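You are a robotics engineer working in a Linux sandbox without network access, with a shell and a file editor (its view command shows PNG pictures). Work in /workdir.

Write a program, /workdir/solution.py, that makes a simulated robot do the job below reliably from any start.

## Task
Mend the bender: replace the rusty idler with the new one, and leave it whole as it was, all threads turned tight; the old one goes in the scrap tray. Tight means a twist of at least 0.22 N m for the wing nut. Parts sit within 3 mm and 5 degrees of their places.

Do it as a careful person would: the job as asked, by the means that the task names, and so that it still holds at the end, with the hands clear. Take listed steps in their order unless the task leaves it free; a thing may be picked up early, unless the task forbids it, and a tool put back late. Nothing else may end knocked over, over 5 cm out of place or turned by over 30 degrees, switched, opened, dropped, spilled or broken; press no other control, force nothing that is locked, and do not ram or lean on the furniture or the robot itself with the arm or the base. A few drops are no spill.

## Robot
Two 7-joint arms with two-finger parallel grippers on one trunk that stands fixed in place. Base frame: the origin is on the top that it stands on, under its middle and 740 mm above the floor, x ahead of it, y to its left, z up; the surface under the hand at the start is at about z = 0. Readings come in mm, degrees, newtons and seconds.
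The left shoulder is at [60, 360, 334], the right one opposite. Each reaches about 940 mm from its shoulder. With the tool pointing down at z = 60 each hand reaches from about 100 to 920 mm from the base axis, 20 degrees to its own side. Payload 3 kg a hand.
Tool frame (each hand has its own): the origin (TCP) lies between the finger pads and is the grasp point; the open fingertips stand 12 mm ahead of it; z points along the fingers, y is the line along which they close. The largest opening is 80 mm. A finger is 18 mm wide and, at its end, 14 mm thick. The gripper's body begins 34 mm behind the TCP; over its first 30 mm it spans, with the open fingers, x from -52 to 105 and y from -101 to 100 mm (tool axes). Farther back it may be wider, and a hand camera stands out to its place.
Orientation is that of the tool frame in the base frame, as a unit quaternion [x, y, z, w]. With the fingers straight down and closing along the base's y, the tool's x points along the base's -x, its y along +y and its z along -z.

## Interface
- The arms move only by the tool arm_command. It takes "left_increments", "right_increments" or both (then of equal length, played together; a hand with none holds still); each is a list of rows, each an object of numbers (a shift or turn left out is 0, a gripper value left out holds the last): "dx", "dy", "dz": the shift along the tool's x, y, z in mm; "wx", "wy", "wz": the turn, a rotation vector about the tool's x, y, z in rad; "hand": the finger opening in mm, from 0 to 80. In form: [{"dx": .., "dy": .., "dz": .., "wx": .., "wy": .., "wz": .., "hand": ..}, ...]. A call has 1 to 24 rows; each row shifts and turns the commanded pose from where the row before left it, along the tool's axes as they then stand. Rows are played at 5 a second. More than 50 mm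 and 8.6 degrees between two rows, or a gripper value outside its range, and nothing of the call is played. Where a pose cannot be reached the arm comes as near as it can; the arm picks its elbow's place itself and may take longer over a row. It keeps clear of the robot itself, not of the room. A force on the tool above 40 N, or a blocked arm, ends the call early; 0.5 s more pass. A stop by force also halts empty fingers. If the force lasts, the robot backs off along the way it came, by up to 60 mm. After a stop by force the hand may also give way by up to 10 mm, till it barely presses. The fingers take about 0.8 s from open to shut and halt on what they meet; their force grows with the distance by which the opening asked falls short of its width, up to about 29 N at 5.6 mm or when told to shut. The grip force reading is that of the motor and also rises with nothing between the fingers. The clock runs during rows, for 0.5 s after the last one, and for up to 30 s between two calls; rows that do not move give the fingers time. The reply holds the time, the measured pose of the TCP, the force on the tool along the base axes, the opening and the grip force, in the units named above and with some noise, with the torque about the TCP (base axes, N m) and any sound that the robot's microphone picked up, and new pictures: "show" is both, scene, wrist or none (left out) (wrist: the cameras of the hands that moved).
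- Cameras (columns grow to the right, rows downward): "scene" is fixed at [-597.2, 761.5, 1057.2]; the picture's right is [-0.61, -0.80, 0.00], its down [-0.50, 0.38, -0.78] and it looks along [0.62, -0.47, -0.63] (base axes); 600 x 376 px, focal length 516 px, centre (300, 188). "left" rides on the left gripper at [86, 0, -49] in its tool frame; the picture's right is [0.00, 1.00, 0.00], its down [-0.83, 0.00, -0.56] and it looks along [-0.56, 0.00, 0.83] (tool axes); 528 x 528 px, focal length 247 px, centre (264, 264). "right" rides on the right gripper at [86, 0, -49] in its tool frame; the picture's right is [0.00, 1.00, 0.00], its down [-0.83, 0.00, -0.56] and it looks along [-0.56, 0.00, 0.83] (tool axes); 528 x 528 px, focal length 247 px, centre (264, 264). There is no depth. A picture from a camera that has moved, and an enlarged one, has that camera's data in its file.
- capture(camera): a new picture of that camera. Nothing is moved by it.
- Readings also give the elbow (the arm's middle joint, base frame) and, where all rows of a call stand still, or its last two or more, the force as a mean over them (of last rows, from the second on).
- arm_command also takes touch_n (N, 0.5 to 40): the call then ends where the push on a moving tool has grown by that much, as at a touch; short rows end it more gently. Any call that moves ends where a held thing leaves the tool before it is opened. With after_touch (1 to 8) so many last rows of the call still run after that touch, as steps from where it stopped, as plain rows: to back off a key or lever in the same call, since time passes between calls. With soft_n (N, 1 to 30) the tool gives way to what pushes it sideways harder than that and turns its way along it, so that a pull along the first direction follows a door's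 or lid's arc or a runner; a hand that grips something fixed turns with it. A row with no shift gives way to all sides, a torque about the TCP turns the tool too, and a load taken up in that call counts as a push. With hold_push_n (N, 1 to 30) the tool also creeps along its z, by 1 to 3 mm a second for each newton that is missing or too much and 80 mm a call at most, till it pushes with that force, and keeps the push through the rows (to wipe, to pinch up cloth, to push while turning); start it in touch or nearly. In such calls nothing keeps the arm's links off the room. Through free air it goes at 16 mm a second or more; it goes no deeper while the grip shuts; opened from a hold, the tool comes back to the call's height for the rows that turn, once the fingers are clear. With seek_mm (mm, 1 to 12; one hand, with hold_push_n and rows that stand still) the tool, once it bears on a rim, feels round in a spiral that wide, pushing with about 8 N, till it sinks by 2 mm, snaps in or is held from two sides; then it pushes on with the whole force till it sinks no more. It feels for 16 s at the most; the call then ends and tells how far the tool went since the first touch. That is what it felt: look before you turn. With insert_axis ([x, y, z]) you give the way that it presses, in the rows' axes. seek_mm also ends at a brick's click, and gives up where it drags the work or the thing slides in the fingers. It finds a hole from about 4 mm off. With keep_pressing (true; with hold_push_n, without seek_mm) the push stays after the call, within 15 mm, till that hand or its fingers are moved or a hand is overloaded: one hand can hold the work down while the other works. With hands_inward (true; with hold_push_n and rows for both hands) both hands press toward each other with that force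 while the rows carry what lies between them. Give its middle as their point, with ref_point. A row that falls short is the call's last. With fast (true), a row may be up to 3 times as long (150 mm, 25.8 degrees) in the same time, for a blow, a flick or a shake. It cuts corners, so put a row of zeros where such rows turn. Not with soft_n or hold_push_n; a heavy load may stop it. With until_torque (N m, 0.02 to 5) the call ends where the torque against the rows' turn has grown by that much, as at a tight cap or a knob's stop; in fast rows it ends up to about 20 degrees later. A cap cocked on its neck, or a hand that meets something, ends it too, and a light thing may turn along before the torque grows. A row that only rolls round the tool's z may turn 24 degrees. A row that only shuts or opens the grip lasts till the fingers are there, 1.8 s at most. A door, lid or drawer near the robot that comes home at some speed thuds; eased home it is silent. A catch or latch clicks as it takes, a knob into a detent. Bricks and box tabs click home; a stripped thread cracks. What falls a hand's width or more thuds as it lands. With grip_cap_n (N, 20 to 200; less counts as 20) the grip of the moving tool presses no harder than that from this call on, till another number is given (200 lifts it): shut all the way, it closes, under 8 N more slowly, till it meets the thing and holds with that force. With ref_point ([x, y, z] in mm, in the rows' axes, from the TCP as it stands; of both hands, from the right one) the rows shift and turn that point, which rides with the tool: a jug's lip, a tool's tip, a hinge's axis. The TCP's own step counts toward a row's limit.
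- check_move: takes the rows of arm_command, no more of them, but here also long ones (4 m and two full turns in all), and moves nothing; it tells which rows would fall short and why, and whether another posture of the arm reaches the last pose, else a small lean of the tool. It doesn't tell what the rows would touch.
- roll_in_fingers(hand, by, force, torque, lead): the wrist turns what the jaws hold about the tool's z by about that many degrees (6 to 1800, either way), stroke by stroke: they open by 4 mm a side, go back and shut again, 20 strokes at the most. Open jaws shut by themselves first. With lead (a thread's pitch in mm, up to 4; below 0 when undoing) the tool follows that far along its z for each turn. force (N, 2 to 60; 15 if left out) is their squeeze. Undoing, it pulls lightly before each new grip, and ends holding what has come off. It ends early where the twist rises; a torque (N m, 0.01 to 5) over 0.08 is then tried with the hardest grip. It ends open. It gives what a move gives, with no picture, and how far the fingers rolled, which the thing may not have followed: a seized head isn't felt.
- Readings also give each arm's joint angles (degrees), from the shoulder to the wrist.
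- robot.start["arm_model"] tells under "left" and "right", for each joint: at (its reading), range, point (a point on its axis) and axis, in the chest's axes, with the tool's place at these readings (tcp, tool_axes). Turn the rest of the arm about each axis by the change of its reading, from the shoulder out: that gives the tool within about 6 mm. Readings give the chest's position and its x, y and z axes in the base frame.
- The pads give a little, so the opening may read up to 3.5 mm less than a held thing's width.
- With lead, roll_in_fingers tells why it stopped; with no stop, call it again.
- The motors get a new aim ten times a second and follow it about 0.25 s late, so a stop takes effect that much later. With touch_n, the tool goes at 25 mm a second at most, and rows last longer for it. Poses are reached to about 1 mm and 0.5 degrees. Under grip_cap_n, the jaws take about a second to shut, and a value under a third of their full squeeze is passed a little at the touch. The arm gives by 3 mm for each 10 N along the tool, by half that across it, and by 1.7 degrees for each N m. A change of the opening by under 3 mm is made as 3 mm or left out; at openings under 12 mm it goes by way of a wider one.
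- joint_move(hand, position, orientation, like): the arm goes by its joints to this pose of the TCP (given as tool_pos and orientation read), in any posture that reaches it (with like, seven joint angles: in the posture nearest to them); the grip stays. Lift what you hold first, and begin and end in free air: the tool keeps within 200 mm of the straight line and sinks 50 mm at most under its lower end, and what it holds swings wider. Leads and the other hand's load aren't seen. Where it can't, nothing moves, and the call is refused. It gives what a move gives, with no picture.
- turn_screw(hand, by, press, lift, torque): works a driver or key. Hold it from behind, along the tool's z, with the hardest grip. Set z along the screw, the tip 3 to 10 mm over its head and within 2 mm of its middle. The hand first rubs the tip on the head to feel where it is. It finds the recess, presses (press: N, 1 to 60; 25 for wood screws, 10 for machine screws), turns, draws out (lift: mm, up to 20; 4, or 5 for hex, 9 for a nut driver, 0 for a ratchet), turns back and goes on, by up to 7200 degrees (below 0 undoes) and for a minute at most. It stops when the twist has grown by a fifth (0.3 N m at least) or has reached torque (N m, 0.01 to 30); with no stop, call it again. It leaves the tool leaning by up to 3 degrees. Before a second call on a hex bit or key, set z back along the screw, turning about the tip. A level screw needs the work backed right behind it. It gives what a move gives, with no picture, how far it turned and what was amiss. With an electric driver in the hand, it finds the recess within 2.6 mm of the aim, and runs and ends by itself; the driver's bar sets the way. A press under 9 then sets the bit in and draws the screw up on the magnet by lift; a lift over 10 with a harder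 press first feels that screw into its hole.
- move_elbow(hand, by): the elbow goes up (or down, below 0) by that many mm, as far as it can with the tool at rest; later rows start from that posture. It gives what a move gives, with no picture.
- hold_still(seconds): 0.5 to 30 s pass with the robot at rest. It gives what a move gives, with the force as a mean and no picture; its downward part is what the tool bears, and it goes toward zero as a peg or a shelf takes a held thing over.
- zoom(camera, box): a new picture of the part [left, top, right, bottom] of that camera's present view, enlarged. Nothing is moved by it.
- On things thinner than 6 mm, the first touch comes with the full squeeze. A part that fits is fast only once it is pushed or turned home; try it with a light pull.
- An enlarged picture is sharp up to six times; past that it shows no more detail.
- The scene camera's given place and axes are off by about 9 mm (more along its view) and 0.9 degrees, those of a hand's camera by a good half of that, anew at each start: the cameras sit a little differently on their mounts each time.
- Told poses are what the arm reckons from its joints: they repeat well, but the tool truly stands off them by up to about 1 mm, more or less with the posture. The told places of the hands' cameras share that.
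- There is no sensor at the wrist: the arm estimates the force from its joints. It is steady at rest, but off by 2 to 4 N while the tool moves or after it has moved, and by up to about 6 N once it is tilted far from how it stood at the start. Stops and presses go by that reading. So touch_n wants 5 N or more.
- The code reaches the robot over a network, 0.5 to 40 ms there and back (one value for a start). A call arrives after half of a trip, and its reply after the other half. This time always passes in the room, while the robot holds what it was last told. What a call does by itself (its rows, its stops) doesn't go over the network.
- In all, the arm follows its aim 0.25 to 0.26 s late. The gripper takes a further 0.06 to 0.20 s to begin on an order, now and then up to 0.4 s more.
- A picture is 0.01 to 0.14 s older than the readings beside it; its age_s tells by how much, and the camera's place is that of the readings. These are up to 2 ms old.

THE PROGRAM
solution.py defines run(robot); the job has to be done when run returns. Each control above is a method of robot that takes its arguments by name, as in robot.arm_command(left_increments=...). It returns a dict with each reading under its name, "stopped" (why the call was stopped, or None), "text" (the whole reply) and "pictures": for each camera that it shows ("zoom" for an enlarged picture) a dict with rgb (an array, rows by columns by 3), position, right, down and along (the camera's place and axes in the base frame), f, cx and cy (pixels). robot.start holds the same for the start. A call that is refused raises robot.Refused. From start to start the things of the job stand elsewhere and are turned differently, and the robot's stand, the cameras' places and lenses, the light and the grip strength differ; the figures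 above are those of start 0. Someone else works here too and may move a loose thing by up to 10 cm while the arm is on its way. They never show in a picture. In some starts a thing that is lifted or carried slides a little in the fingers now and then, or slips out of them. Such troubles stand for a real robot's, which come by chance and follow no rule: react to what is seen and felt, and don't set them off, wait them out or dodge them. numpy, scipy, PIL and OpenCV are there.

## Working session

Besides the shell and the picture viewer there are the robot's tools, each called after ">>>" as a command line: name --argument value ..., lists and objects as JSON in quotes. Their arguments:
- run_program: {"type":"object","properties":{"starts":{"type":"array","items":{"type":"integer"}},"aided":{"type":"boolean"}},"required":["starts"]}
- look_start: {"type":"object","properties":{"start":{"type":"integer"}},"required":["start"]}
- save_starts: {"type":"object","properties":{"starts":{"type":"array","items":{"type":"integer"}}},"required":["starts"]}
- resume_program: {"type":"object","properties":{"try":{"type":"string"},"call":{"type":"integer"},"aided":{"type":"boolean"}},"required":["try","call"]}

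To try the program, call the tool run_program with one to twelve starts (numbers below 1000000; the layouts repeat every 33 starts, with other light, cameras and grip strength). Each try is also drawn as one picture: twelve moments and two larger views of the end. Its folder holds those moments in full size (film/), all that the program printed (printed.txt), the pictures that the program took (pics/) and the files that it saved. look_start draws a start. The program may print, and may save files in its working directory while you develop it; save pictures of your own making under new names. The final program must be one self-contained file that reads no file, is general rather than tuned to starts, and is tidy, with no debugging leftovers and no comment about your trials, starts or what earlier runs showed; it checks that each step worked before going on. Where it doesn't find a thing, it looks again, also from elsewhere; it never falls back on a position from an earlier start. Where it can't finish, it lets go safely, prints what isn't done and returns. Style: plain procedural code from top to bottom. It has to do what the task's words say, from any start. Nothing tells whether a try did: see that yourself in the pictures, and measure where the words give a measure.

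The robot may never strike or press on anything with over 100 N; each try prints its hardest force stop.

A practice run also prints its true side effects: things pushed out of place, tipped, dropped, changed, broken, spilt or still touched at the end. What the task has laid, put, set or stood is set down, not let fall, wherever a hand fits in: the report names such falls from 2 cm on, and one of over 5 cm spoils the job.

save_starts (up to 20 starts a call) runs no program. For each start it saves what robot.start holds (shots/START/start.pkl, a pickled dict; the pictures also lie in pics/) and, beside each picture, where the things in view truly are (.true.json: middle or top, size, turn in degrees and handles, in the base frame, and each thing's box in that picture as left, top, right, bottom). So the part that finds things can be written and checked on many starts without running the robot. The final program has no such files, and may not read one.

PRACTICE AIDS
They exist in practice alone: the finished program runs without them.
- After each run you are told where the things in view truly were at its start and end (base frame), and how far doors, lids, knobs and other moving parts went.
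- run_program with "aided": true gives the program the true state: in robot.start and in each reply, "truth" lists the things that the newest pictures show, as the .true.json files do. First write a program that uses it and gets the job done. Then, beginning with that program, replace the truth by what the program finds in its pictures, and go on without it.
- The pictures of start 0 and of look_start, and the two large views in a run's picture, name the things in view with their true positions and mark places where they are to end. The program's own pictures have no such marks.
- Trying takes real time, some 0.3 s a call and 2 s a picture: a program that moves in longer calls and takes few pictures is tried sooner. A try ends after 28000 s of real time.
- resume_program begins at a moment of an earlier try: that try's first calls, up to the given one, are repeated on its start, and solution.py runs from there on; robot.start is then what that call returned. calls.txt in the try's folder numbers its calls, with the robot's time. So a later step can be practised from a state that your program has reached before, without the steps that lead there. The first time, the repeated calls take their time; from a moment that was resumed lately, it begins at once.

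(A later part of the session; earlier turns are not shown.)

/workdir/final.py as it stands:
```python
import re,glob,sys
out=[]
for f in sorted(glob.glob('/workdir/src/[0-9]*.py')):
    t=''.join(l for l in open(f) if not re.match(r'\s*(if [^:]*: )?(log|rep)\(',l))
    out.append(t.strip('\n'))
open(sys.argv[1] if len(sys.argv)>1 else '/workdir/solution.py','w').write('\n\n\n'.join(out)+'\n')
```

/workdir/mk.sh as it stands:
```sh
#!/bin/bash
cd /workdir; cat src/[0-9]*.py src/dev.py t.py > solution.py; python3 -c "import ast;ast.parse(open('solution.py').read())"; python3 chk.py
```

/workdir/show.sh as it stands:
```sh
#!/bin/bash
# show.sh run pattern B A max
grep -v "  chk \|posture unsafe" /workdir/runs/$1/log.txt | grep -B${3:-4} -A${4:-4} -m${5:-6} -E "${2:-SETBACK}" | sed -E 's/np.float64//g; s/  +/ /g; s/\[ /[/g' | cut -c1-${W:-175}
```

>>> run_program --starts '[264,265,266,267,268,269,270,271,272,273,274,275]'

```text
start 264: the program ran to its end; ended at 1735 s after 1165 calls; force stops 0; side effects: none; picture: runs/053_start264/film.png
truly, at the start (base frame, mm): idler middle [106.0, 192.0, 31.0], turned -90.0 degrees; idler middle [232.0, 94.0, 15.0], turned -100.0 degrees; top plate middle [122.0, 150.0, 57.0], turned -90.0 degrees; crank middle [175.0, 150.0, 100.0], turned 0.0 degrees; wing nut middle [120.0, 58.0, 65.0], turned -90.0 degrees; shaft cap middle [137.0, 150.0, 102.0], turned -90.0 degrees; rusty idler middle [106.0, 108.0, 31.0], turned -90.0 degrees; scrap tray top [160.0, -170.0, 4.0], turned -90.0 degrees; rolled hoop middle [460.0, -310.0, 10.0], turned -90.0 degrees; rolled hoop middle [440.0, -150.0, 10.0], turned -90.0 degrees; leaflet middle [429.0, 367.0, 133.0], turned -84.0 degrees; scrap tray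 middle [160.0, -170.0, 15.0], turned -90.0 degrees
truly, at the end (base frame, mm): idler middle [106.0, 192.0, 31.0], turned -90.0 degrees; idler middle [106.0, 108.0, 31.0], turned -134.0 degrees; drive roller middle [136.0, 150.0, 59.0], turned -89.0 degrees; top plate middle [122.0, 149.0, 57.0], turned -90.0 degrees; crank middle [176.0, 150.0, 100.0], turned 1.0 degrees; wing nut middle [120.0, 242.0, 65.0], turned 138.0 degrees; wing nut middle [120.0, 58.0, 65.0], turned -103.0 degrees; shaft cap middle [137.0, 150.0, 102.0], turned -90.0 degrees; rusty idler middle [176.0, -150.0, 19.0], turned -155.0 degrees; scrap tray top [160.0, -170.0, 4.0], turned -90.0 degrees; leaflet middle [429.0, 367.0, 133.0], turned -84.0 degrees
the new idler does not go onto its seat
The bender is mended.

start 265: the program ran to its end; ended at 1966 s after 1374 calls; force stops 0; side effects: none; picture: runs/053_start265/film.png
truly, at the start (base frame, mm): idler middle [106.0, 192.0, 31.0], turned -90.0 degrees; idler middle [177.0, 328.0, 15.0], turned -70.0 degrees; top plate middle [122.0, 150.0, 57.0], turned -90.0 degrees; crank middle [175.0, 150.0, 100.0], turned 0.0 degrees; wing nut middle [120.0, 242.0, 65.0], turned -90.0 degrees; wing nut middle [120.0, 58.0, 65.0], turned -90.0 degrees; shaft cap middle [137.0, 150.0, 102.0], turned -90.0 degrees; rusty idler middle [106.0, 108.0, 31.0], turned -90.0 degrees; leaflet middle [441.0, 410.0, 133.0], turned -87.0 degrees; rolled hoop middle [460.0, -310.0, 10.0], turned -90.0 degrees; rolled hoop middle [440.0, -150.0, 10.0], turned -90.0 degrees
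truly, at the end (base frame, mm): idler middle [106.0, 192.0, 31.0], turned -90.0 degrees; idler middle [106.0, 108.0, 31.0], turned -110.0 degrees; drive roller middle [137.0, 150.0, 59.0], turned -90.0 degrees; top plate middle [122.0, 150.0, 57.0], turned -90.0 degrees; crank middle [176.0, 150.0, 100.0], turned 0.0 degrees; wing nut middle [120.0, 242.0, 65.0], turned -39.0 degrees; wing nut middle [120.0, 58.0, 65.0], turned -107.0 degrees; shaft cap middle [138.0, 150.0, 102.0], turned -90.0 degrees; rusty idler middle [172.0, -155.0, 19.0], turned -151.0 degrees; scrap tray top [159.0, -172.0, 4.0], turned -89.0 degrees; leaflet middle [441.0, 410.0, 133.0], turned -87.0 degrees
the rusty idler slipped out of the fingers
the crank slipped out of the fingers
The bender is mended.

start 266: the program ran to its end; ended at 1539 s after 943 calls; force stops 0; side effects: none; picture: runs/053_start266/film.png
truly, at the start (base frame, mm): idler middle [156.0, 142.0, 31.0], turned -90.0 degrees; idler middle [218.0, 300.0, 15.0], turned -11.0 degrees; top plate middle [171.0, 100.0, 57.0], turned -90.0 degrees; crank middle [225.0, 100.0, 100.0], turned 0.0 degrees; wing nut middle [170.0, 192.0, 65.0], turned -90.0 degrees; wing nut middle [170.0, 8.0, 65.0], turned -90.0 degrees; shaft cap middle [187.0, 100.0, 102.0], turned -90.0 degrees; rusty idler middle [156.0, 58.0, 31.0], turned -90.0 degrees; leaflet middle [389.0, 169.0, 133.0], turned -90.0 degrees; rolled hoop middle [490.0, -200.0, 10.0], turned -90.0 degrees; rolled hoop middle [510.0, -360.0, 10.0], turned -90.0 degrees
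truly, at the end (base frame, mm): idler middle [156.0, 142.0, 31.0], turned -90.0 degrees; idler middle [156.0, 58.0, 31.0], turned -45.0 degrees; drive roller middle [187.0, 100.0, 59.0], turned -90.0 degrees; top plate middle [172.0, 101.0, 57.0], turned -90.0 degrees; crank middle [226.0, 100.0, 100.0], turned 0.0 degrees; wing nut middle [170.0, 192.0, 65.0], turned -2.0 degrees; wing nut middle [170.0, 8.0, 65.0], turned -17.0 degrees; shaft cap middle [188.0, 100.0, 102.0], turned -94.0 degrees; rusty idler middle [226.0, -199.0, 19.0], turned 45.0 degrees; scrap tray top [210.0, -220.0, 4.0], turned -90.0 degrees; leaflet middle [395.0, 172.0, 133.0], turned -88.0 degrees
the plate slipped out of the fingers
the fingers did not close on the plate
the cap is not where it was
The bender is mended.

start 267: the program ran to its end; ended at 2237 s after 2122 calls; force stops 2, the hardest at 42 N; side effects: none; picture: runs/053_start267/film.png
truly, at the start (base frame, mm): idler middle [206.0, 415.0, 15.0], turned 90.0 degrees; top plate middle [122.0, 150.0, 57.0], turned -90.0 degrees; crank middle [175.0, 150.0, 100.0], turned 0.0 degrees; wing nut middle [120.0, 242.0, 65.0], turned -90.0 degrees; wing nut middle [120.0, 58.0, 65.0], turned -90.0 degrees; shaft cap middle [137.0, 150.0, 102.0], turned -90.0 degrees; rusty idler middle [106.0, 108.0, 31.0], turned -90.0 degrees; leaflet middle [422.0, 374.0, 133.0], turned -88.0 degrees; rolled hoop middle [460.0, -310.0, 10.0], turned -90.0 degrees; rolled hoop middle [440.0, -150.0, 10.0], turned -90.0 degrees
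truly, at the end (base frame, mm): idler middle [106.0, 108.0, 31.0], turned 45.0 degrees; drive roller middle [136.0, 150.0, 59.0], turned -92.0 degrees; top plate middle [122.0, 150.0, 57.0], turned -90.0 degrees; crank middle [175.0, 149.0, 101.0], turned -2.0 degrees; wing nut middle [120.0, 242.0, 65.0], turned -49.0 degrees; wing nut middle [120.0, 58.0, 65.0], turned -110.0 degrees; shaft cap middle [137.0, 150.0, 101.0], turned -91.0 degrees; rusty idler middle [177.0, -150.0, 19.0], turned -154.0 degrees; scrap tray top [160.0, -170.0, 4.0], turned -90.0 degrees; leaflet middle [422.0, 374.0, 133.0], turned -88.0 degrees
the far nut slipped out of the fingers
the fingers did not close on the far nut
the fingers did not close on the far nut
the far nut slipped out of the fingers
The bender is mended.

start 268: the program ran to its end; ended at 1589 s after 924 calls; force stops 0; side effects: none; picture: runs/053_start268/film.png
truly, at the start (base frame, mm): idler middle [156.0, 142.0, 31.0], turned -90.0 degrees; idler middle [324.0, 62.0, 15.0], turned 89.0 degrees; top plate middle [172.0, 100.0, 57.0], turned -90.0 degrees; crank middle [225.0, 100.0, 100.0], turned 0.0 degrees; wing nut middle [170.0, 192.0, 65.0], turned -90.0 degrees; wing nut middle [170.0, 8.0, 65.0], turned -90.0 degrees; shaft cap middle [187.0, 100.0, 102.0], turned -90.0 degrees; rusty idler middle [156.0, 58.0, 31.0], turned -90.0 degrees; scrap tray top [210.0, -220.0, 4.0], turned -90.0 degrees; leaflet middle [462.0, 357.0, 133.0], turned -88.0 degrees; rolled hoop middle [490.0, -200.0, 10.0], turned -90.0 degrees; rolled hoop middle [510.0, -360.0, 10.0], turned -90.0 degrees
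truly, at the end (base frame, mm): idler middle [156.0, 142.0, 31.0], turned -90.0 degrees; idler middle [156.0, 58.0, 31.0], turned 41.0 degrees; drive roller middle [186.0, 100.0, 59.0], turned -90.0 degrees; top plate middle [172.0, 100.0, 57.0], turned -90.0 degrees; crank middle [226.0, 99.0, 100.0], turned 0.0 degrees; wing nut middle [170.0, 192.0, 65.0], turned -8.0 degrees; wing nut middle [170.0, 8.0, 65.0], turned -13.0 degrees; shaft cap middle [187.0, 100.0, 102.0], turned -90.0 degrees; rusty idler middle [225.0, -200.0, 19.0], turned 49.0 degrees; scrap tray top [210.0, -220.0, 4.0], turned -90.0 degrees; leaflet middle [462.0, 357.0, 133.0], turned -88.0 degrees
the far nut slipped out of the fingers
the new idler does not go onto its seat
the near nut slipped out of the fingers
the near nut slipped out of the fingers
The bender is mended.

start 269: the program ran to its end; ended at 2594 s after 1667 calls; force stops 3, the hardest at 46 N; side effects: none; picture: runs/053_start269/film.png
truly, at the start (base frame, mm): idler middle [106.0, 192.0, 31.0], turned -90.0 degrees; idler middle [235.0, 164.0, 15.0], turned -132.0 degrees; top plate middle [122.0, 150.0, 57.0], turned -90.0 degrees; crank middle [175.0, 150.0, 100.0], turned 0.0 degrees; shaft cap middle [137.0, 150.0, 102.0], turned -90.0 degrees; scrap tray top [160.0, -170.0, 4.0], turned -90.0 degrees; leaflet middle [409.0, 412.0, 133.0], turned -93.0 degrees; rolled hoop middle [460.0, -310.0, 10.0], turned -90.0 degrees; rolled hoop middle [440.0, -150.0, 10.0], turned -90.0 degrees; scrap tray middle [160.0, -170.0, 15.0], turned -90.0 degrees
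truly, at the end (base frame, mm): idler middle [106.0, 192.0, 31.0], turned -90.0 degrees; drive roller middle [137.0, 150.0, 59.0], turned -90.0 degrees; top plate middle [122.0, 150.0, 57.0], turned -90.0 degrees; crank middle [176.0, 149.0, 100.0], turned 0.0 degrees; wing nut middle [120.0, 242.0, 65.0], turned -101.0 degrees; wing nut middle [120.0, 58.0, 65.0], turned -101.0 degrees; shaft cap middle [137.0, 150.0, 102.0], turned -77.0 degrees; rusty idler middle [171.0, -151.0, 19.0], turned -157.0 degrees; scrap tray top [160.0, -170.0, 4.0], turned -90.0 degrees; leaflet middle [409.0, 412.0, 133.0], turned -93.0 degrees
the near nut slipped out of the fingers
the far nut does not come tight
The bender is mended.

start 270: the program ran to its end; ended at 1154 s after 691 calls; force stops 0; side effects: none; picture: runs/053_start270/film.png
truly, at the start (base frame, mm): idler middle [156.0, 142.0, 31.0], turned -90.0 degrees; idler middle [283.0, 94.0, 15.0], turned 53.0 degrees; top plate middle [172.0, 100.0, 57.0], turned -90.0 degrees; crank middle [225.0, 100.0, 100.0], turned 0.0 degrees; wing nut middle [170.0, 192.0, 65.0], turned -90.0 degrees; wing nut middle [170.0, 8.0, 65.0], turned -90.0 degrees; shaft cap middle [187.0, 100.0, 102.0], turned -90.0 degrees; rusty idler middle [156.0, 58.0, 31.0], turned -90.0 degrees; leaflet middle [473.0, 189.0, 133.0], turned -95.0 degrees; rolled hoop middle [490.0, -200.0, 10.0], turned -90.0 degrees; rolled hoop middle [510.0, -360.0, 10.0], turned -90.0 degrees
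truly, at the end (base frame, mm): idler middle [156.0, 142.0, 31.0], turned -90.0 degrees; idler middle [157.0, 58.0, 31.0], turned 16.0 degrees; drive roller middle [187.0, 100.0, 59.0], turned -88.0 degrees; top plate middle [172.0, 100.0, 57.0], turned -90.0 degrees; crank middle [226.0, 101.0, 100.0], turned 2.0 degrees; wing nut middle [170.0, 192.0, 65.0], turned -2.0 degrees; wing nut middle [170.0, 8.0, 65.0], turned -6.0 degrees; shaft cap middle [188.0, 100.0, 102.0], turned -90.0 degrees; rusty idler middle [226.0, -200.0, 19.0], turned 48.0 degrees; scrap tray top [210.0, -220.0, 4.0], turned -90.0 degrees; leaflet middle [473.0, 189.0, 133.0], turned -95.0 degrees
The bender is mended.

start 271: the program ran to its end; ended at 1550 s after 1058 calls; force stops 0; side effects: none; picture: runs/053_start271/film.png
truly, at the start (base frame, mm): idler middle [106.0, 192.0, 31.0], turned -90.0 degrees; idler middle [235.0, 101.0, 15.0], turned 97.0 degrees; top plate middle [122.0, 150.0, 57.0], turned -90.0 degrees; crank middle [175.0, 150.0, 100.0], turned 0.0 degrees; wing nut middle [120.0, 242.0, 65.0], turned -90.0 degrees; wing nut middle [120.0, 58.0, 65.0], turned -90.0 degrees; shaft cap middle [137.0, 150.0, 102.0], turned -90.0 degrees; rusty idler middle [106.0, 108.0, 31.0], turned -90.0 degrees; scrap tray top [160.0, -170.0, 4.0], turned -90.0 degrees; rolled hoop middle [460.0, -310.0, 10.0], turned -90.0 degrees; rolled hoop middle [440.0, -150.0, 10.0], turned -90.0 degrees; leaflet middle [401.0, 337.0, 133.0], turned -95.0 degrees; scrap tray middle [160.0, -170.0, 15.0], turned -90.0 degrees
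truly, at the end (base frame, mm): idler middle [106.0, 192.0, 31.0], turned -90.0 degrees; idler middle [106.0, 108.0, 31.0], turned 44.0 degrees; drive roller middle [136.0, 150.0, 59.0], turned -90.0 degrees; top plate middle [121.0, 149.0, 57.0], turned -90.0 degrees; crank middle [175.0, 150.0, 101.0], turned 0.0 degrees; wing nut middle [120.0, 242.0, 65.0], turned -57.0 degrees; wing nut middle [120.0, 58.0, 65.0], turned -108.0 degrees; shaft cap middle [136.0, 150.0, 102.0], turned -166.0 degrees; rusty idler middle [177.0, -149.0, 19.0], turned 54.0 degrees; scrap tray top [160.0, -170.0, 4.0], turned -90.0 degrees; leaflet middle [401.0, 337.0, 133.0], turned -95.0 degrees
The bender is mended.

start 272: the program ran to its end; ended at 1611 s after 1040 calls; force stops 0; side effects: none; picture: runs/053_start272/film.png
truly, at the start (base frame, mm): idler middle [106.0, 192.0, 31.0], turned -90.0 degrees; idler middle [17.0, 150.0, 15.0], turned -119.0 degrees; top plate middle [122.0, 150.0, 57.0], turned -90.0 degrees; crank middle [175.0, 150.0, 100.0], turned 0.0 degrees; wing nut middle [120.0, 242.0, 65.0], turned -90.0 degrees; wing nut middle [120.0, 58.0, 65.0], turned -90.0 degrees; shaft cap middle [137.0, 150.0, 102.0], turned -90.0 degrees; scrap tray top [160.0, -170.0, 4.0], turned -90.0 degrees; rolled hoop middle [460.0, -310.0, 10.0], turned -90.0 degrees; leaflet middle [400.0, 269.0, 133.0], turned -106.0 degrees; rolled hoop middle [440.0, -150.0, 10.0], turned -90.0 degrees
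truly, at the end (base frame, mm): idler middle [106.0, 192.0, 31.0], turned -90.0 degrees; drive roller middle [137.0, 150.0, 59.0], turned -90.0 degrees; top plate middle [122.0, 150.0, 57.0], turned -90.0 degrees; crank middle [176.0, 150.0, 100.0], turned 0.0 degrees; wing nut middle [120.0, 242.0, 65.0], turned -52.0 degrees; wing nut middle [120.0, 58.0, 65.0], turned -114.0 degrees; shaft cap middle [138.0, 150.0, 102.0], turned -89.0 degrees; rusty idler middle [178.0, -149.0, 19.0], turned 43.0 degrees; scrap tray top [160.0, -170.0, 4.0], turned -90.0 degrees; leaflet middle [400.0, 269.0, 133.0], turned -106.0 degrees
The bender is mended.

start 273: the program ran to its end; ended at 1708 s after 1166 calls; force stops 0; side effects: none; picture: runs/053_start273/film.png
truly, at the start (base frame, mm): idler middle [106.0, 192.0, 31.0], turned -90.0 degrees; top plate middle [122.0, 150.0, 57.0], turned -90.0 degrees; crank middle [175.0, 150.0, 100.0], turned 0.0 degrees; wing nut middle [120.0, 242.0, 65.0], turned -90.0 degrees; wing nut middle [120.0, 58.0, 65.0], turned -90.0 degrees; shaft cap middle [137.0, 150.0, 102.0], turned -90.0 degrees; rusty idler middle [106.0, 108.0, 31.0], turned -90.0 degrees; scrap tray top [160.0, -170.0, 4.0], turned -90.0 degrees; rolled hoop middle [460.0, -310.0, 10.0], turned -90.0 degrees; rolled hoop middle [440.0, -150.0, 10.0], turned -90.0 degrees; leaflet middle [403.0, 225.0, 133.0], turned -77.0 degrees; scrap tray middle [160.0, -170.0, 15.0], turned -90.0 degrees
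truly, at the end (base frame, mm): idler middle [106.0, 192.0, 31.0], turned -90.0 degrees; idler middle [106.0, 108.0, 31.0], turned -30.0 degrees; drive roller middle [137.0, 150.0, 59.0], turned -89.0 degrees; top plate middle [122.0, 150.0, 57.0], turned -90.0 degrees; crank middle [176.0, 151.0, 100.0], turned 1.0 degrees; wing nut middle [120.0, 242.0, 65.0], turned -66.0 degrees; wing nut middle [120.0, 58.0, 65.0], turned -115.0 degrees; shaft cap middle [137.0, 150.0, 102.0], turned -90.0 degrees; rusty idler middle [178.0, -151.0, 19.0], turned 99.0 degrees; scrap tray top [160.0, -170.0, 4.0], turned -90.0 degrees; leaflet middle [403.0, 225.0, 133.0], turned -77.0 degrees
the right hand did not get through: out of reach
The bender is mended.

start 274: the program ran to its end; ended at 1541 s after 1020 calls; force stops 0; side effects: none; picture: runs/053_start274/film.png
truly, at the start (base frame, mm): idler middle [106.0, 192.0, 31.0], turned -90.0 degrees; idler middle [262.0, 65.0, 15.0], turned 33.0 degrees; top plate middle [122.0, 150.0, 57.0], turned -90.0 degrees; crank middle [175.0, 150.0, 100.0], turned 0.0 degrees; wing nut middle [120.0, 58.0, 65.0], turned -90.0 degrees; shaft cap middle [137.0, 150.0, 102.0], turned -90.0 degrees; rusty idler middle [106.0, 108.0, 31.0], turned -90.0 degrees; scrap tray top [160.0, -170.0, 4.0], turned -90.0 degrees; leaflet middle [379.0, 405.0, 133.0], turned -77.0 degrees; rolled hoop middle [460.0, -310.0, 10.0], turned -90.0 degrees; rolled hoop middle [440.0, -150.0, 10.0], turned -90.0 degrees
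truly, at the end (base frame, mm): idler middle [106.0, 192.0, 31.0], turned -90.0 degrees; idler middle [106.0, 108.0, 31.0], turned 19.0 degrees; drive roller middle [137.0, 150.0, 59.0], turned -90.0 degrees; top plate middle [122.0, 150.0, 57.0], turned -90.0 degrees; crank middle [176.0, 150.0, 100.0], turned 0.0 degrees; wing nut middle [120.0, 242.0, 65.0], turned -54.0 degrees; wing nut middle [120.0, 58.0, 65.0], turned -99.0 degrees; shaft cap middle [138.0, 150.0, 102.0], turned -90.0 degrees; rusty idler middle [175.0, -150.0, 19.0], turned -150.0 degrees; scrap tray top [160.0, -170.0, 4.0], turned -90.0 degrees; leaflet middle [379.0, 405.0, 133.0], turned -77.0 degrees
The bender is mended.

start 275: the program ran to its end; ended at 1211 s after 740 calls; force stops 0; side effects: none; picture: runs/053_start275/film.png
truly, at the start (base frame, mm): idler middle [156.0, 142.0, 31.0], turned -90.0 degrees; idler middle [181.0, 350.0, 15.0], turned -37.0 degrees; top plate middle [172.0, 100.0, 57.0], turned -90.0 degrees; crank middle [225.0, 100.0, 100.0], turned 0.0 degrees; wing nut middle [170.0, 192.0, 65.0], turned -90.0 degrees; wing nut middle [170.0, 8.0, 65.0], turned -90.0 degrees; shaft cap middle [187.0, 100.0, 102.0], turned -90.0 degrees; rusty idler middle [156.0, 58.0, 31.0], turned -90.0 degrees; leaflet middle [445.0, 361.0, 133.0], turned -88.0 degrees; rolled hoop middle [510.0, -360.0, 10.0], turned -90.0 degrees; rolled hoop middle [490.0, -200.0, 10.0], turned -90.0 degrees
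truly, at the end (base frame, mm): idler middle [156.0, 142.0, 31.0], turned -90.0 degrees; idler middle [156.0, 58.0, 31.0], turned -105.0 degrees; drive roller middle [186.0, 100.0, 59.0], turned -90.0 degrees; top plate middle [171.0, 100.0, 57.0], turned -90.0 degrees; crank middle [225.0, 100.0, 101.0], turned 0.0 degrees; wing nut middle [170.0, 192.0, 65.0], turned 6.0 degrees; wing nut middle [170.0, 8.0, 65.0], turned 8.0 degrees; shaft cap middle [186.0, 100.0, 102.0], turned -90.0 degrees; rusty idler middle [223.0, -201.0, 19.0], turned 49.0 degrees; scrap tray top [210.0, -220.0, 4.0], turned -90.0 degrees; leaflet middle [445.0, 361.0, 133.0], turned -88.0 degrees
The bender is mended.
```

```bash
cd /workdir; cmp solution.py sol_053.py && echo same; ls runs/053_start269 runs/053_start269/film; ls runs/053_start269/pics | wc -l; awk '{print $4}' runs/053_start269/calls.txt | sort | uniq -c; grep -n "capture\|zoom" runs/053_start269/calls.txt | awk '{printf "%s:%s:%s ",$1,$2,substr($4,1,1)}'
```

```text
same
runs/053_start269:
calls.txt
film
film.png
pics
printed.txt
solution.py

runs/053_start269/film:
00_0s.png
01_60s.png
02_144s.png
03_230s.png
04_360s.png
05_573s.png
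06_875s.png
07_1078s.png
08_1328s.png
09_1635s.png
10_2236s.png
11_2594s.png
98
   1443 arm_command
     32 capture
    138 check_move
     38 joint_move
     14 zoom
7:7:8.0:c 10:10:11.4:c 39:39:25.4:c 66:66:29.9:c 70:70:35.7:c 76:76:58.5:c 77:77:58.5:z 83:83:66.1:c 84:84:66.2:z 87:87:70.4:c 88:88:70.5:z 262:262:374.2:c 266:266:378.4:c 270:270:388.4:c 273:273:392.2:c 276:276:395.7:c 280:280:420.5:c 281:281:420.5:z 284:284:424.8:c 285:285:424.9:z 288:288:429.1:c 289:289:429.2:z 295:295:445.5:c 296:296:445.5:z 597:597:892.6:c 598:598:892.6:z 614:614:913.4:c 623:623:922.7:c 624:624:922.8:z 645:645:948.4:c 646:646:948.5:z 665:665:973.6:c 666:666:973.6:z 1123:1123:1716.2:c 1126:1126:1719.7:c 1472:1472:2291.4:c 1473:1473:2291.5:z 1599:1599:2513.1:c 1600:1600:2513.2:z 1617:1617:2535.5:c 1623:1623:2541.3:c 1626:1626:2546.7:c 1636:1636:2558.0:c 1637:1637:2558.1:z 1662:1662:2590.8:c 1665:1665:2594.3:c 
```

View /workdir/runs/053_start269/film.png

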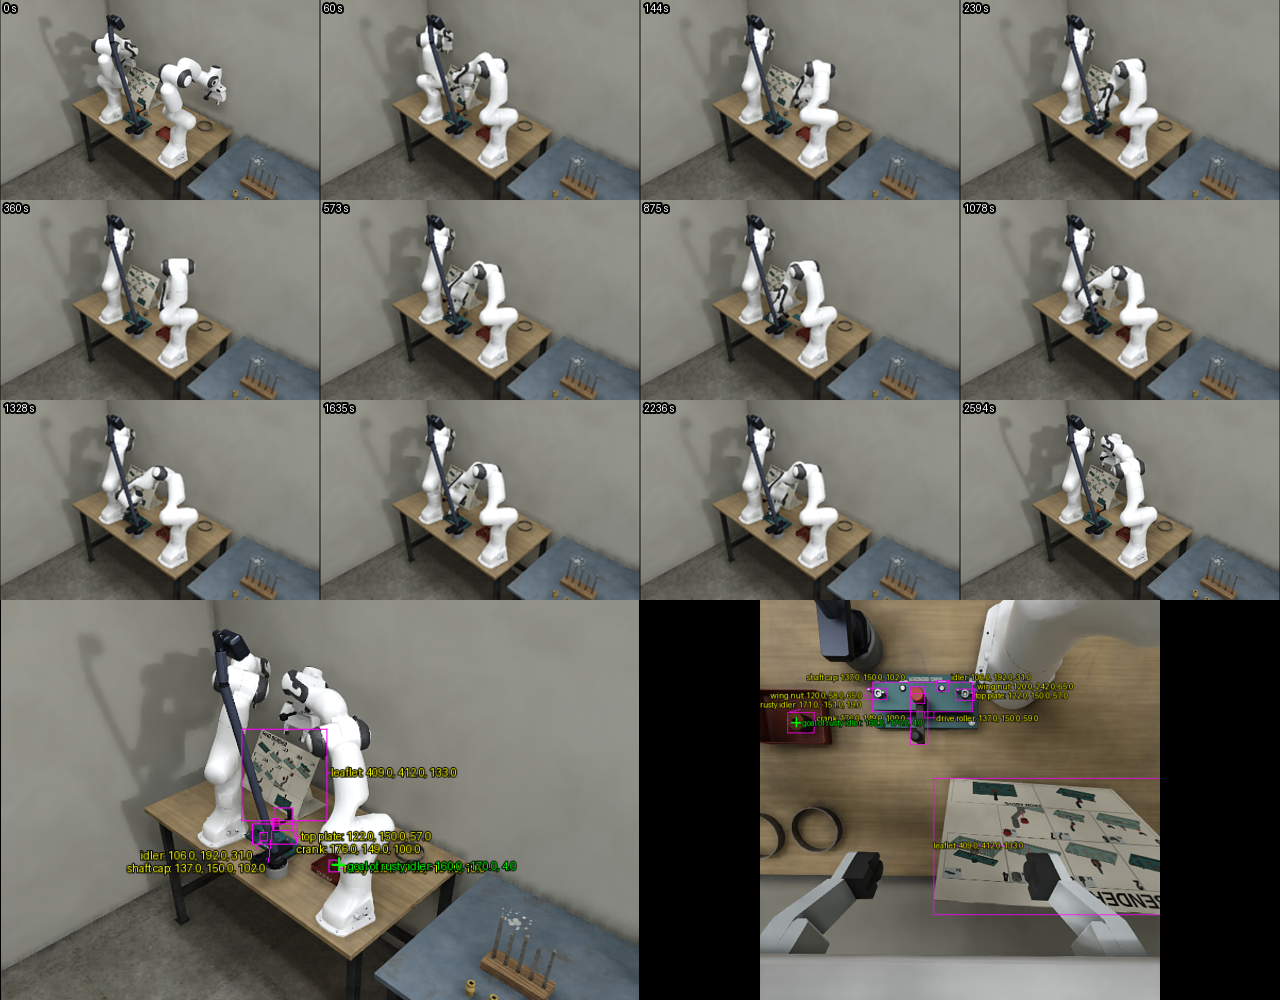

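```bash
cd /workdir && awk '{d=$2-p;p=$2; if($1>=666&&$1<=800||$1>=1095&&$1<=1175||$1>=1440&&$1<=1472) printf "%s%s:%.1f ",($1%20==0?"\n["$1"]":""),substr($4,1,1),d}' runs/053_start269/calls.txt; echo; ls runs/053_start269/pics | grep png | tr '\n' ' '; cat res.sh
```

```text
z:0.0 a:1.0 a:1.0 a:0.9 a:0.8 a:1.1 a:2.0 a:0.7 c:0.0 a:5.0 a:0.7 j:1.3 j:1.1 j:1.2 
[680]a:3.5 a:1.0 a:2.1 a:1.0 a:1.0 a:0.9 a:1.8 a:2.5 a:1.7 a:2.3 a:1.6 a:1.3 a:1.7 a:1.1 a:1.2 a:2.5 a:1.4 a:2.3 a:1.8 a:1.7 
[700]a:1.2 a:1.5 a:1.4 a:2.5 a:0.7 a:1.7 a:2.4 a:2.1 a:1.0 a:1.6 a:1.0 a:1.3 a:2.6 a:1.1 a:2.3 a:1.4 a:1.9 a:1.3 a:1.5 a:1.4 
[720]a:2.5 a:1.7 a:2.3 a:2.0 a:1.0 a:0.7 a:1.0 a:0.9 a:1.2 a:2.5 a:1.3 a:2.4 a:1.3 a:1.8 a:1.3 a:1.6 a:1.3 a:2.5 a:1.5 a:2.4 
[740]a:1.1 a:1.0 a:1.7 a:0.9 a:1.2 a:2.5 a:1.4 a:2.3 a:2.2 a:1.8 a:1.1 a:1.5 a:1.4 a:2.5 a:1.7 a:2.3 a:1.2 a:1.3 a:1.5 a:0.9 
[760]a:1.2 a:2.5 a:1.4 a:2.5 a:2.2 a:1.7 a:0.8 a:1.3 a:1.6 a:1.7 a:2.6 a:1.4 a:2.4 a:1.5 a:1.0 a:1.6 a:1.0 a:1.1 a:2.7 a:1.1 
[780]a:2.3 a:1.4 a:1.9 a:1.3 a:1.6 a:1.3 a:2.6 a:1.4 a:2.4 a:1.7 a:1.0 a:1.6 a:1.0 a:1.1 a:2.6 a:1.3 a:2.4 a:1.3 a:1.8 a:1.1 
[800]a:1.5 a:0.9 a:0.9 a:1.2 a:3.7 a:1.2 
[1100]a:0.9 a:2.2 a:1.3 a:3.0 a:1.1 a:1.0 a:2.1 a:1.4 a:2.7 a:1.1 a:1.0 a:2.5 a:1.7 a:1.3 a:1.0 a:1.1 a:1.2 a:4.3 j:1.1 j:1.1 
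[1120]c:0.1 a:4.1 a:1.2 c:0.0 c:0.1 a:3.4 c:0.0 c:4.9 a:3.2 j:1.3 j:1.2 j:0.9 a:1.3 a:1.0 a:1.0 a:0.9 a:0.7 a:1.0 a:0.9 a:1.2 
[1140]a:3.7 a:1.6 a:0.9 a:2.2 a:1.1 a:3.0 a:1.5 a:1.0 a:2.1 a:1.4 a:2.9 a:1.1 a:1.0 a:2.3 a:1.1 a:3.0 a:1.5 a:1.0 a:2.1 a:1.5 
[1160]a:4.8 a:0.8 a:1.1 a:0.9 a:2.6 a:1.6 a:1.3 a:1.0 a:1.1 a:1.0 a:0.9 a:1.2 a:3.7 a:1.1 a:1.0 a:2.1 
[1440]a:3.9 a:1.1 a:1.0 a:2.1 a:1.2 a:2.7 a:1.2 a:0.9 a:2.6 a:1.6 a:5.6 a:0.9 a:1.2 a:0.9 a:1.4 a:1.2 a:1.5 a:1.6 a:0.9 a:1.8 
[1460]a:1.1 a:2.8 a:1.1 a:2.5 a:1.3 j:1.1 j:1.1 c:0.1 c:0.1 a:4.9 a:2.1 a:1.0 c:0.0 
000_left.png 000_right.png 000_scene.png 008_right.png 012_right.png 042_right.png 070_right.png 075_right.png 084_right.png 085_zoom.png 093_right.png 094_zoom.png 097_right.png 098_zoom.png 1188_right.png 1191_right.png 1543_right.png 1544_zoom.png 1672_right.png 1673_zoom.png 1690_right.png 1696_right.png 1699_right.png 1710_right.png 1711_zoom.png 1736_right.png 1739_right.png 299_right.png 303_right.png 308_right.png 311_right.png 314_right.png 319_right.png 320_zoom.png 323_right.png 324_zoom.png 327_right.png 328_zoom.png 335_right.png 336_zoom.png 650_right.png 651_zoom.png 667_right.png 677_right.png 678_zoom.png 699_right.png 700_zoom.png 720_right.png 721_zoom.png #!/bin/bash
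# usage: res.sh harness [run step] [last]   -> builds solution.py, prints call to resume at
cd /workdir; python3 - "$@" <<'PY'
import sys,pickle,base64,zlib
h=sys.argv[1];blob=None;last=int(sys.argv[4]) if len(sys.argv)>4 else 99
if len(sys.argv)>3 and sys.argv[2]!='-':
    b=open('runs/%s/state_%02d.pkl'%(sys.argv[2],int(sys.argv[3])),'rb').read();print('resume',sys.argv[2],'call',pickle.loads(b)['call']);blob=base64.b64encode(zlib.compress(b)).decode()
open('t.py','w').write('BLOB=%r\nLAST=%d\n'%(blob,last)+open(h).read())
PY
./mk.sh
```

```bash
cd /workdir && ./res.sh t_job.py - && tail -3 solution.py && cat mk.sh
```

```text
undefined hook in run0
BLOB=None
LAST=99
DROP=0;DROPS=()
#!/bin/bash
cd /workdir; cat src/[0-9]*.py src/dev.py t.py > solution.py; python3 -c "import ast;ast.parse(open('solution.py').read())"; python3 chk.py
```

>>> run_program --starts '[269,264,268]' --aided true

```text
start 269: the program ran to its end; ended at 1956 s after 1280 calls; force stops 0; side effects: none; picture: runs/054_start269/film.png
truly, at the start (base frame, mm): idler middle [106.0, 192.0, 31.0], turned -90.0 degrees; idler middle [235.0, 164.0, 15.0], turned -132.0 degrees; top plate middle [122.0, 150.0, 57.0], turned -90.0 degrees; crank middle [175.0, 150.0, 100.0], turned 0.0 degrees; shaft cap middle [137.0, 150.0, 102.0], turned -90.0 degrees; scrap tray top [160.0, -170.0, 4.0], turned -90.0 degrees; leaflet middle [409.0, 412.0, 133.0], turned -93.0 degrees; rolled hoop middle [460.0, -310.0, 10.0], turned -90.0 degrees; rolled hoop middle [440.0, -150.0, 10.0], turned -90.0 degrees; scrap tray middle [160.0, -170.0, 15.0], turned -90.0 degrees
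truly, at the end (base frame, mm): idler middle [106.0, 192.0, 31.0], turned -90.0 degrees; drive roller middle [137.0, 150.0, 59.0], turned -91.0 degrees; top plate middle [122.0, 150.0, 57.0], turned -90.0 degrees; crank middle [176.0, 149.0, 100.0], turned -1.0 degrees; wing nut middle [120.0, 242.0, 65.0], turned -39.0 degrees; wing nut middle [120.0, 58.0, 65.0], turned -108.0 degrees; shaft cap middle [137.0, 150.0, 102.0], turned -99.0 degrees; rusty idler middle [172.0, -151.0, 19.0], turned -158.0 degrees; scrap tray top [160.0, -170.0, 4.0], turned -90.0 degrees; leaflet middle [409.0, 412.0, 133.0], turned -93.0 degrees
the new idler does not go onto its seat
the crank slipped out of the fingers
all done

start 264: the program ran to its end; ended at 1729 s after 1180 calls; force stops 0; side effects: none; picture: runs/054_start264/film.png
truly, at the start (base frame, mm): idler middle [106.0, 192.0, 31.0], turned -90.0 degrees; idler middle [232.0, 94.0, 15.0], turned -100.0 degrees; top plate middle [122.0, 150.0, 57.0], turned -90.0 degrees; crank middle [175.0, 150.0, 100.0], turned 0.0 degrees; wing nut middle [120.0, 58.0, 65.0], turned -90.0 degrees; shaft cap middle [137.0, 150.0, 102.0], turned -90.0 degrees; rusty idler middle [106.0, 108.0, 31.0], turned -90.0 degrees; scrap tray top [160.0, -170.0, 4.0], turned -90.0 degrees; rolled hoop middle [460.0, -310.0, 10.0], turned -90.0 degrees; rolled hoop middle [440.0, -150.0, 10.0], turned -90.0 degrees; leaflet middle [429.0, 367.0, 133.0], turned -84.0 degrees; scrap tray middle [160.0, -170.0, 15.0], turned -90.0 degrees
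truly, at the end (base frame, mm): idler middle [106.0, 192.0, 31.0], turned -90.0 degrees; idler middle [106.0, 108.0, 31.0], turned -139.0 degrees; drive roller middle [137.0, 150.0, 59.0], turned -89.0 degrees; top plate middle [122.0, 150.0, 57.0], turned -90.0 degrees; crank middle [176.0, 151.0, 100.0], turned 1.0 degrees; wing nut middle [120.0, 242.0, 65.0], turned 147.0 degrees; wing nut middle [120.0, 58.0, 65.0], turned -107.0 degrees; shaft cap middle [138.0, 150.0, 102.0], turned -102.0 degrees; rusty idler middle [179.0, -150.0, 19.0], turned -60.0 degrees; scrap tray top [160.0, -170.0, 4.0], turned -90.0 degrees; leaflet middle [429.0, 367.0, 133.0], turned -84.0 degrees
the rusty idler slipped out of the fingers
all done

start 268: the program ran to its end; ended at 1282 s after 764 calls; force stops 0; side effects: none; picture: runs/054_start268/film.png
truly, at the start (base frame, mm): idler middle [156.0, 142.0, 31.0], turned -90.0 degrees; idler middle [324.0, 62.0, 15.0], turned 89.0 degrees; top plate middle [172.0, 100.0, 57.0], turned -90.0 degrees; crank middle [225.0, 100.0, 100.0], turned 0.0 degrees; wing nut middle [170.0, 192.0, 65.0], turned -90.0 degrees; wing nut middle [170.0, 8.0, 65.0], turned -90.0 degrees; shaft cap middle [187.0, 100.0, 102.0], turned -90.0 degrees; rusty idler middle [156.0, 58.0, 31.0], turned -90.0 degrees; scrap tray top [210.0, -220.0, 4.0], turned -90.0 degrees; leaflet middle [462.0, 357.0, 133.0], turned -88.0 degrees; rolled hoop middle [490.0, -200.0, 10.0], turned -90.0 degrees; rolled hoop middle [510.0, -360.0, 10.0], turned -90.0 degrees
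truly, at the end (base frame, mm): idler middle [156.0, 142.0, 31.0], turned -90.0 degrees; idler middle [156.0, 58.0, 31.0], turned 84.0 degrees; drive roller middle [186.0, 100.0, 59.0], turned -91.0 degrees; top plate middle [172.0, 99.0, 57.0], turned -90.0 degrees; crank middle [225.0, 99.0, 101.0], turned -1.0 degrees; wing nut middle [170.0, 192.0, 65.0], turned 2.0 degrees; wing nut middle [170.0, 8.0, 65.0], turned 16.0 degrees; shaft cap middle [187.0, 100.0, 102.0], turned -89.0 degrees; rusty idler middle [225.0, -200.0, 19.0], turned 51.0 degrees; scrap tray top [210.0, -220.0, 4.0], turned -90.0 degrees; leaflet middle [462.0, 357.0, 133.0], turned -88.0 degrees
the rusty idler slipped out of the fingers
the fingers did not close on the far nut
all done
```

```bash
cd /workdir; W=200 ./show.sh 054_start269 "does not go onto" 24 26 1
```

```text
 lifted 819 [375.4 -239.5 30.6 66.1 19.9] F 0.7 0.2 -2.0 Tz -0.07 w 39.5 [16, 14, 6, 154, -32, 30, -14] 
set rusty idler gap -0.2 826 [173. -150.9 18.8 31.8 20. ] F 0.1 -2.3 4.9 Tz 0.02 w 39.5 [32, 11, 25, 170, 12, 19, 14] 
tray [0.7 14.8 0. -0.1 0. 0. ] 0.39
== done 5 put the rusty idler in the scrap tray cpu 5.3 t 828.9
 swing 830 [184.7 -144.1 110.6 31.8 20.2] F 1.4 0.4 0.6 Tz -0.03 w 59.8 [43, -14, 15, 170, 18, 43, 10] 
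 swing 831 [184.5 -144.1 110.7 31.8 20.2] F 1.3 0.4 0.1 Tz 0.0 w 59.8 [52, -14, 4, 170, 14, 43, 13] 
grip right [235.1 163. 15. 143.5 0. ] [60, 15, 0, 0]
look new idler [235.1 163. 0. -120.1 0. 0. ] [0.9 0.1 0. 0. 0. 0. ] 0.78
took new idler 845 [235.6 163.2 14.3 143.3 0.3] F 2.0 -0.4 1.0 Tz 0.03 w 39.9 [59, 34, 10, 124, -16, 23, -60] 
 lifted 848 [235.1 163.6 30.4 143.3 0.3] F 1.0 0.4 -1.7 Tz -0.04 w 39.5 [59, 32, 11, 125, -15, 25, -61] 
slide idler gap 12.1 856 [106.5 107.9 43.1 99.7 -0.1] F 0.9 -2.4 3.7 Tz 0.09 w 39.5 [68, 22, 14, 142, -17, 18, -3] 
 seek 861 [106.5 107.4 42.7 98.8 -0.7] F 0.0 0.8 -1.7 Tz 0.09 w 39.5 [68, 22, 14, 142, -16, 17, -2] STOP in row 4 (right hand): it sank and bears again, or is held from two side ['the right tool went 
slide idler gap 11.7 863 [106.5 107.6 42.7 98.8 -0.8] F 0.4 0.2 0.3 Tz 0.1 w 39.5 [68, 22, 14, 142, -17, 17, -2] 
 seek 869 [105.8 107.3 42.4 98.6 -0.9] F -0.3 -0.5 -1.9 Tz 0.01 w 39.5 [66, 22, 15, 142, -19, 17, -1] STOP in row 4 (right hand): it sank and bears again, or is held from two side ['the right tool wen
slide idler gap 11.2 871 [105.8 107.6 42.2 98.6 -1.1] F -0.5 0.4 1.2 Tz 0.0 w 39.5 [66, 22, 15, 142, -19, 17, -1] 
 seek 876 [106.3 107.4 42.1 99. -1.1] F -0.6 1.1 -1.7 Tz 0.01 w 39.5 [66, 22, 15, 142, -19, 16, -1] STOP in row 4 (right hand): it sank and bears again, or is held from two side ['the right tool went 
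slide idler gap 11.1 878 [106.5 107.8 42.1 99. -1.1] F -0.3 1.7 1.0 Tz -0.02 w 39.5 [66, 22, 15, 142, -19, 16, -1] 
 seek 884 [106. 107.6 41.9 98.6 -1.3] F 0.7 2.2 -1.0 Tz 0.02 w 39.5 [66, 22, 15, 142, -19, 16, 0] STOP in row 4 (right hand): it sank and bears again, or is held from two side ['the right tool went si
slide idler gap 10.7 886 [106. 107.6 41.7 98.6 -1.3] F 0.6 1.4 0.7 Tz 0.07 w 39.5 [66, 22, 15, 142, -20, 16, 0] 
 seek 892 [105.6 107.7 41.4 98.3 -1.1] F 0.3 -0.3 -0.9 Tz 0.02 w 39.5 [66, 22, 15, 142, -20, 16, 0] STOP in row 4 (right hand): it sank and bears again, or is held from two side ['the right tool went 
slide idler gap 10.4 894 [105.8 108.3 41.4 98.3 -1.3] F 0.7 0.0 2.3 Tz 0.03 w 39.5 [66, 22, 15, 142, -20, 16, 0] 
 seek 899 [106.1 107.9 41.2 98.1 -1.9] F 0.4 2.4 -0.6 Tz 0.11 w 39.5 [65, 22, 15, 142, -20, 15, 0] STOP in row 4 (right hand): it sank and bears again, or is held from two side ['the right tool went s
slide idler gap 10.1 901 [106.2 108. 41.1 98.1 -2. ] F 0.7 1.4 0.7 Tz 0.11 w 39.5 [65, 22, 15, 142, -20, 15, 0] 
 seek 907 [105.7 107.9 41. 97.7 -2.2] F 1.5 0.6 -2.0 Tz 0.09 w 39.5 [66, 22, 15, 142, -20, 15, 1] STOP in row 4 (right hand): it sank and bears again, or is held from two side ['the right tool went si
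SETBACK the new idler does not go onto its seat
 907 [105.7 107.9 41. 97.7 -2.2] F 1.5 0.6 -2.0 Tz 0.09 w 39.5 [66, 22, 15, 142, -20, 15, 1] STOP in row 4 (right hand): it sank and bears again, or is held from two side ['the right tool went since t
 lifted 911 [105.3 108.2 96.3 97.7 -2.2] F 0.0 1.2 -2.8 Tz -0.1 w 39.5 [60, 13, 22, 144, -12, 22, -5] 
set new idler gap 7.8 924 [360.3 -270.2 24.5 11.5 -2.3] F 0.9 0.9 4.2 Tz 0.29 w 39.5 [18, 13, -1, 170, 0, -5, 5] 
locate tray [161.2 -169.9 0. 0.1 0. 0. ] 0.52
 on seat None 0.00
 hint [360. -271.1 15. ] 0.76
 fit new idler up/free 1.00 sc 0.93
 close 3 [360. -271.1 15. ] [360.2 -271.3 15. ] 0.93 slope 0
search new idler [360.3 -270.2 0. 0. 0. 0. ] 3 [360.2 -271.3 0. 68.8 0. 0. ] TRUE [([106, 192, 31], -90, 0), ([360, -270, 15], 95, 0)]
 swing 979 [397.7 -295. 195. 146.6 14.8] F 1.6 -0.8 1.0 Tz 0.06 w 80.1 [23, -27, -13, 170, -34, 31, -107] 
 swing 980 [397.5 -295.1 194.8 146.6 14.8] F 1.3 -1.8 1.4 Tz 0.12 w 80.1 [15, -27, -3, 170, -26, 29, -113] 
grip right [360.2 -271.3 15. 28.5 0. ] [60, 15, 0, 0]
look new idler [360.2 -271.3 0. 68.8 0. 0. ] [-0.7 0. 0. 0. 0. 0. ] 0.82
took new idler 992 [359.2 -270.5 15.1 28.6 0.1] F 0.1 -1.2 2.6 Tz 0.05 w 39.9 [14, 16, -2, 167, -19, -3, 2] 
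 lifted 995 [359.7 -270.2 31. 28.6 0.1] F 1.4 -1.0 -1.0 Tz 0.13 w 39.9 [5, 11, 4, 168, -24, 1, 5] 
slide idler gap 0.1 1006 [106.7 107.5 31.1 99.6 0.2] F 0.8 -0.9 4.4 Tz 0.03 w 39.5 [50, 27, 28, 139, -38, 21, 12] 
== done 6 fit the new idler cpu 17.1 t 1009.1
 swing 1010 [107.4 107.4 125.8 99.7 0.2] F 1.0 0.5 0.6 Tz -0.1 w 59.8 [51, 9, 32, 143, -10, 30, -8] 
 swing 1011 [107.4 107.6 126. 99.7 0.1] F 0.8 -0.3 0.3 Tz -0.03 w 59.8 [63, 8, 21, 143, -6, 29, -11] 
 swing 1012 [107.3 107.6 125.9 99.7 0.2] F 0.9 -0.3 1.0 Tz 0.01 w 59.8 [74, 8, 10, 143, -3, 29, -13] 
 swing 1013 [107.4 107.5 125.9 99.7 0.2] F 0.6 -0.1 1.1 Tz 0.02 w 59.8 [80, 8, 4, 143, -1, 29, -14] 
grip right [300. 0.8 17. 90. 0. ] [50, 17, 0, 0]
look plate [300. 0.8 0. 0. 0. 0. ] [0. 0.2 0. 0.5 0. 0. ] 0.76
took plate 1024 [300.3 0.5 17.1 89.6 0.2] F 0.8 -0.4 1.4 Tz 0.23 w 26.6 [62, 22, -4, 147, 8, 11, -39] 
 lifted 1027 [300.5 0.7 32.5 89.6 -0.2] F -0.5 0.7 -6.7 Tz 0.04 w 26.6 [63, 20, -5, 148, 8, 12, -39] 
slide plate gap 0.3 1038 [136.4 149.4 64.3 90.1 0.2] F 1.3 0.0 -1.0 Tz 0.21 w 26.6 [83, 22, -1, 134, 1, 24, -10] 
```

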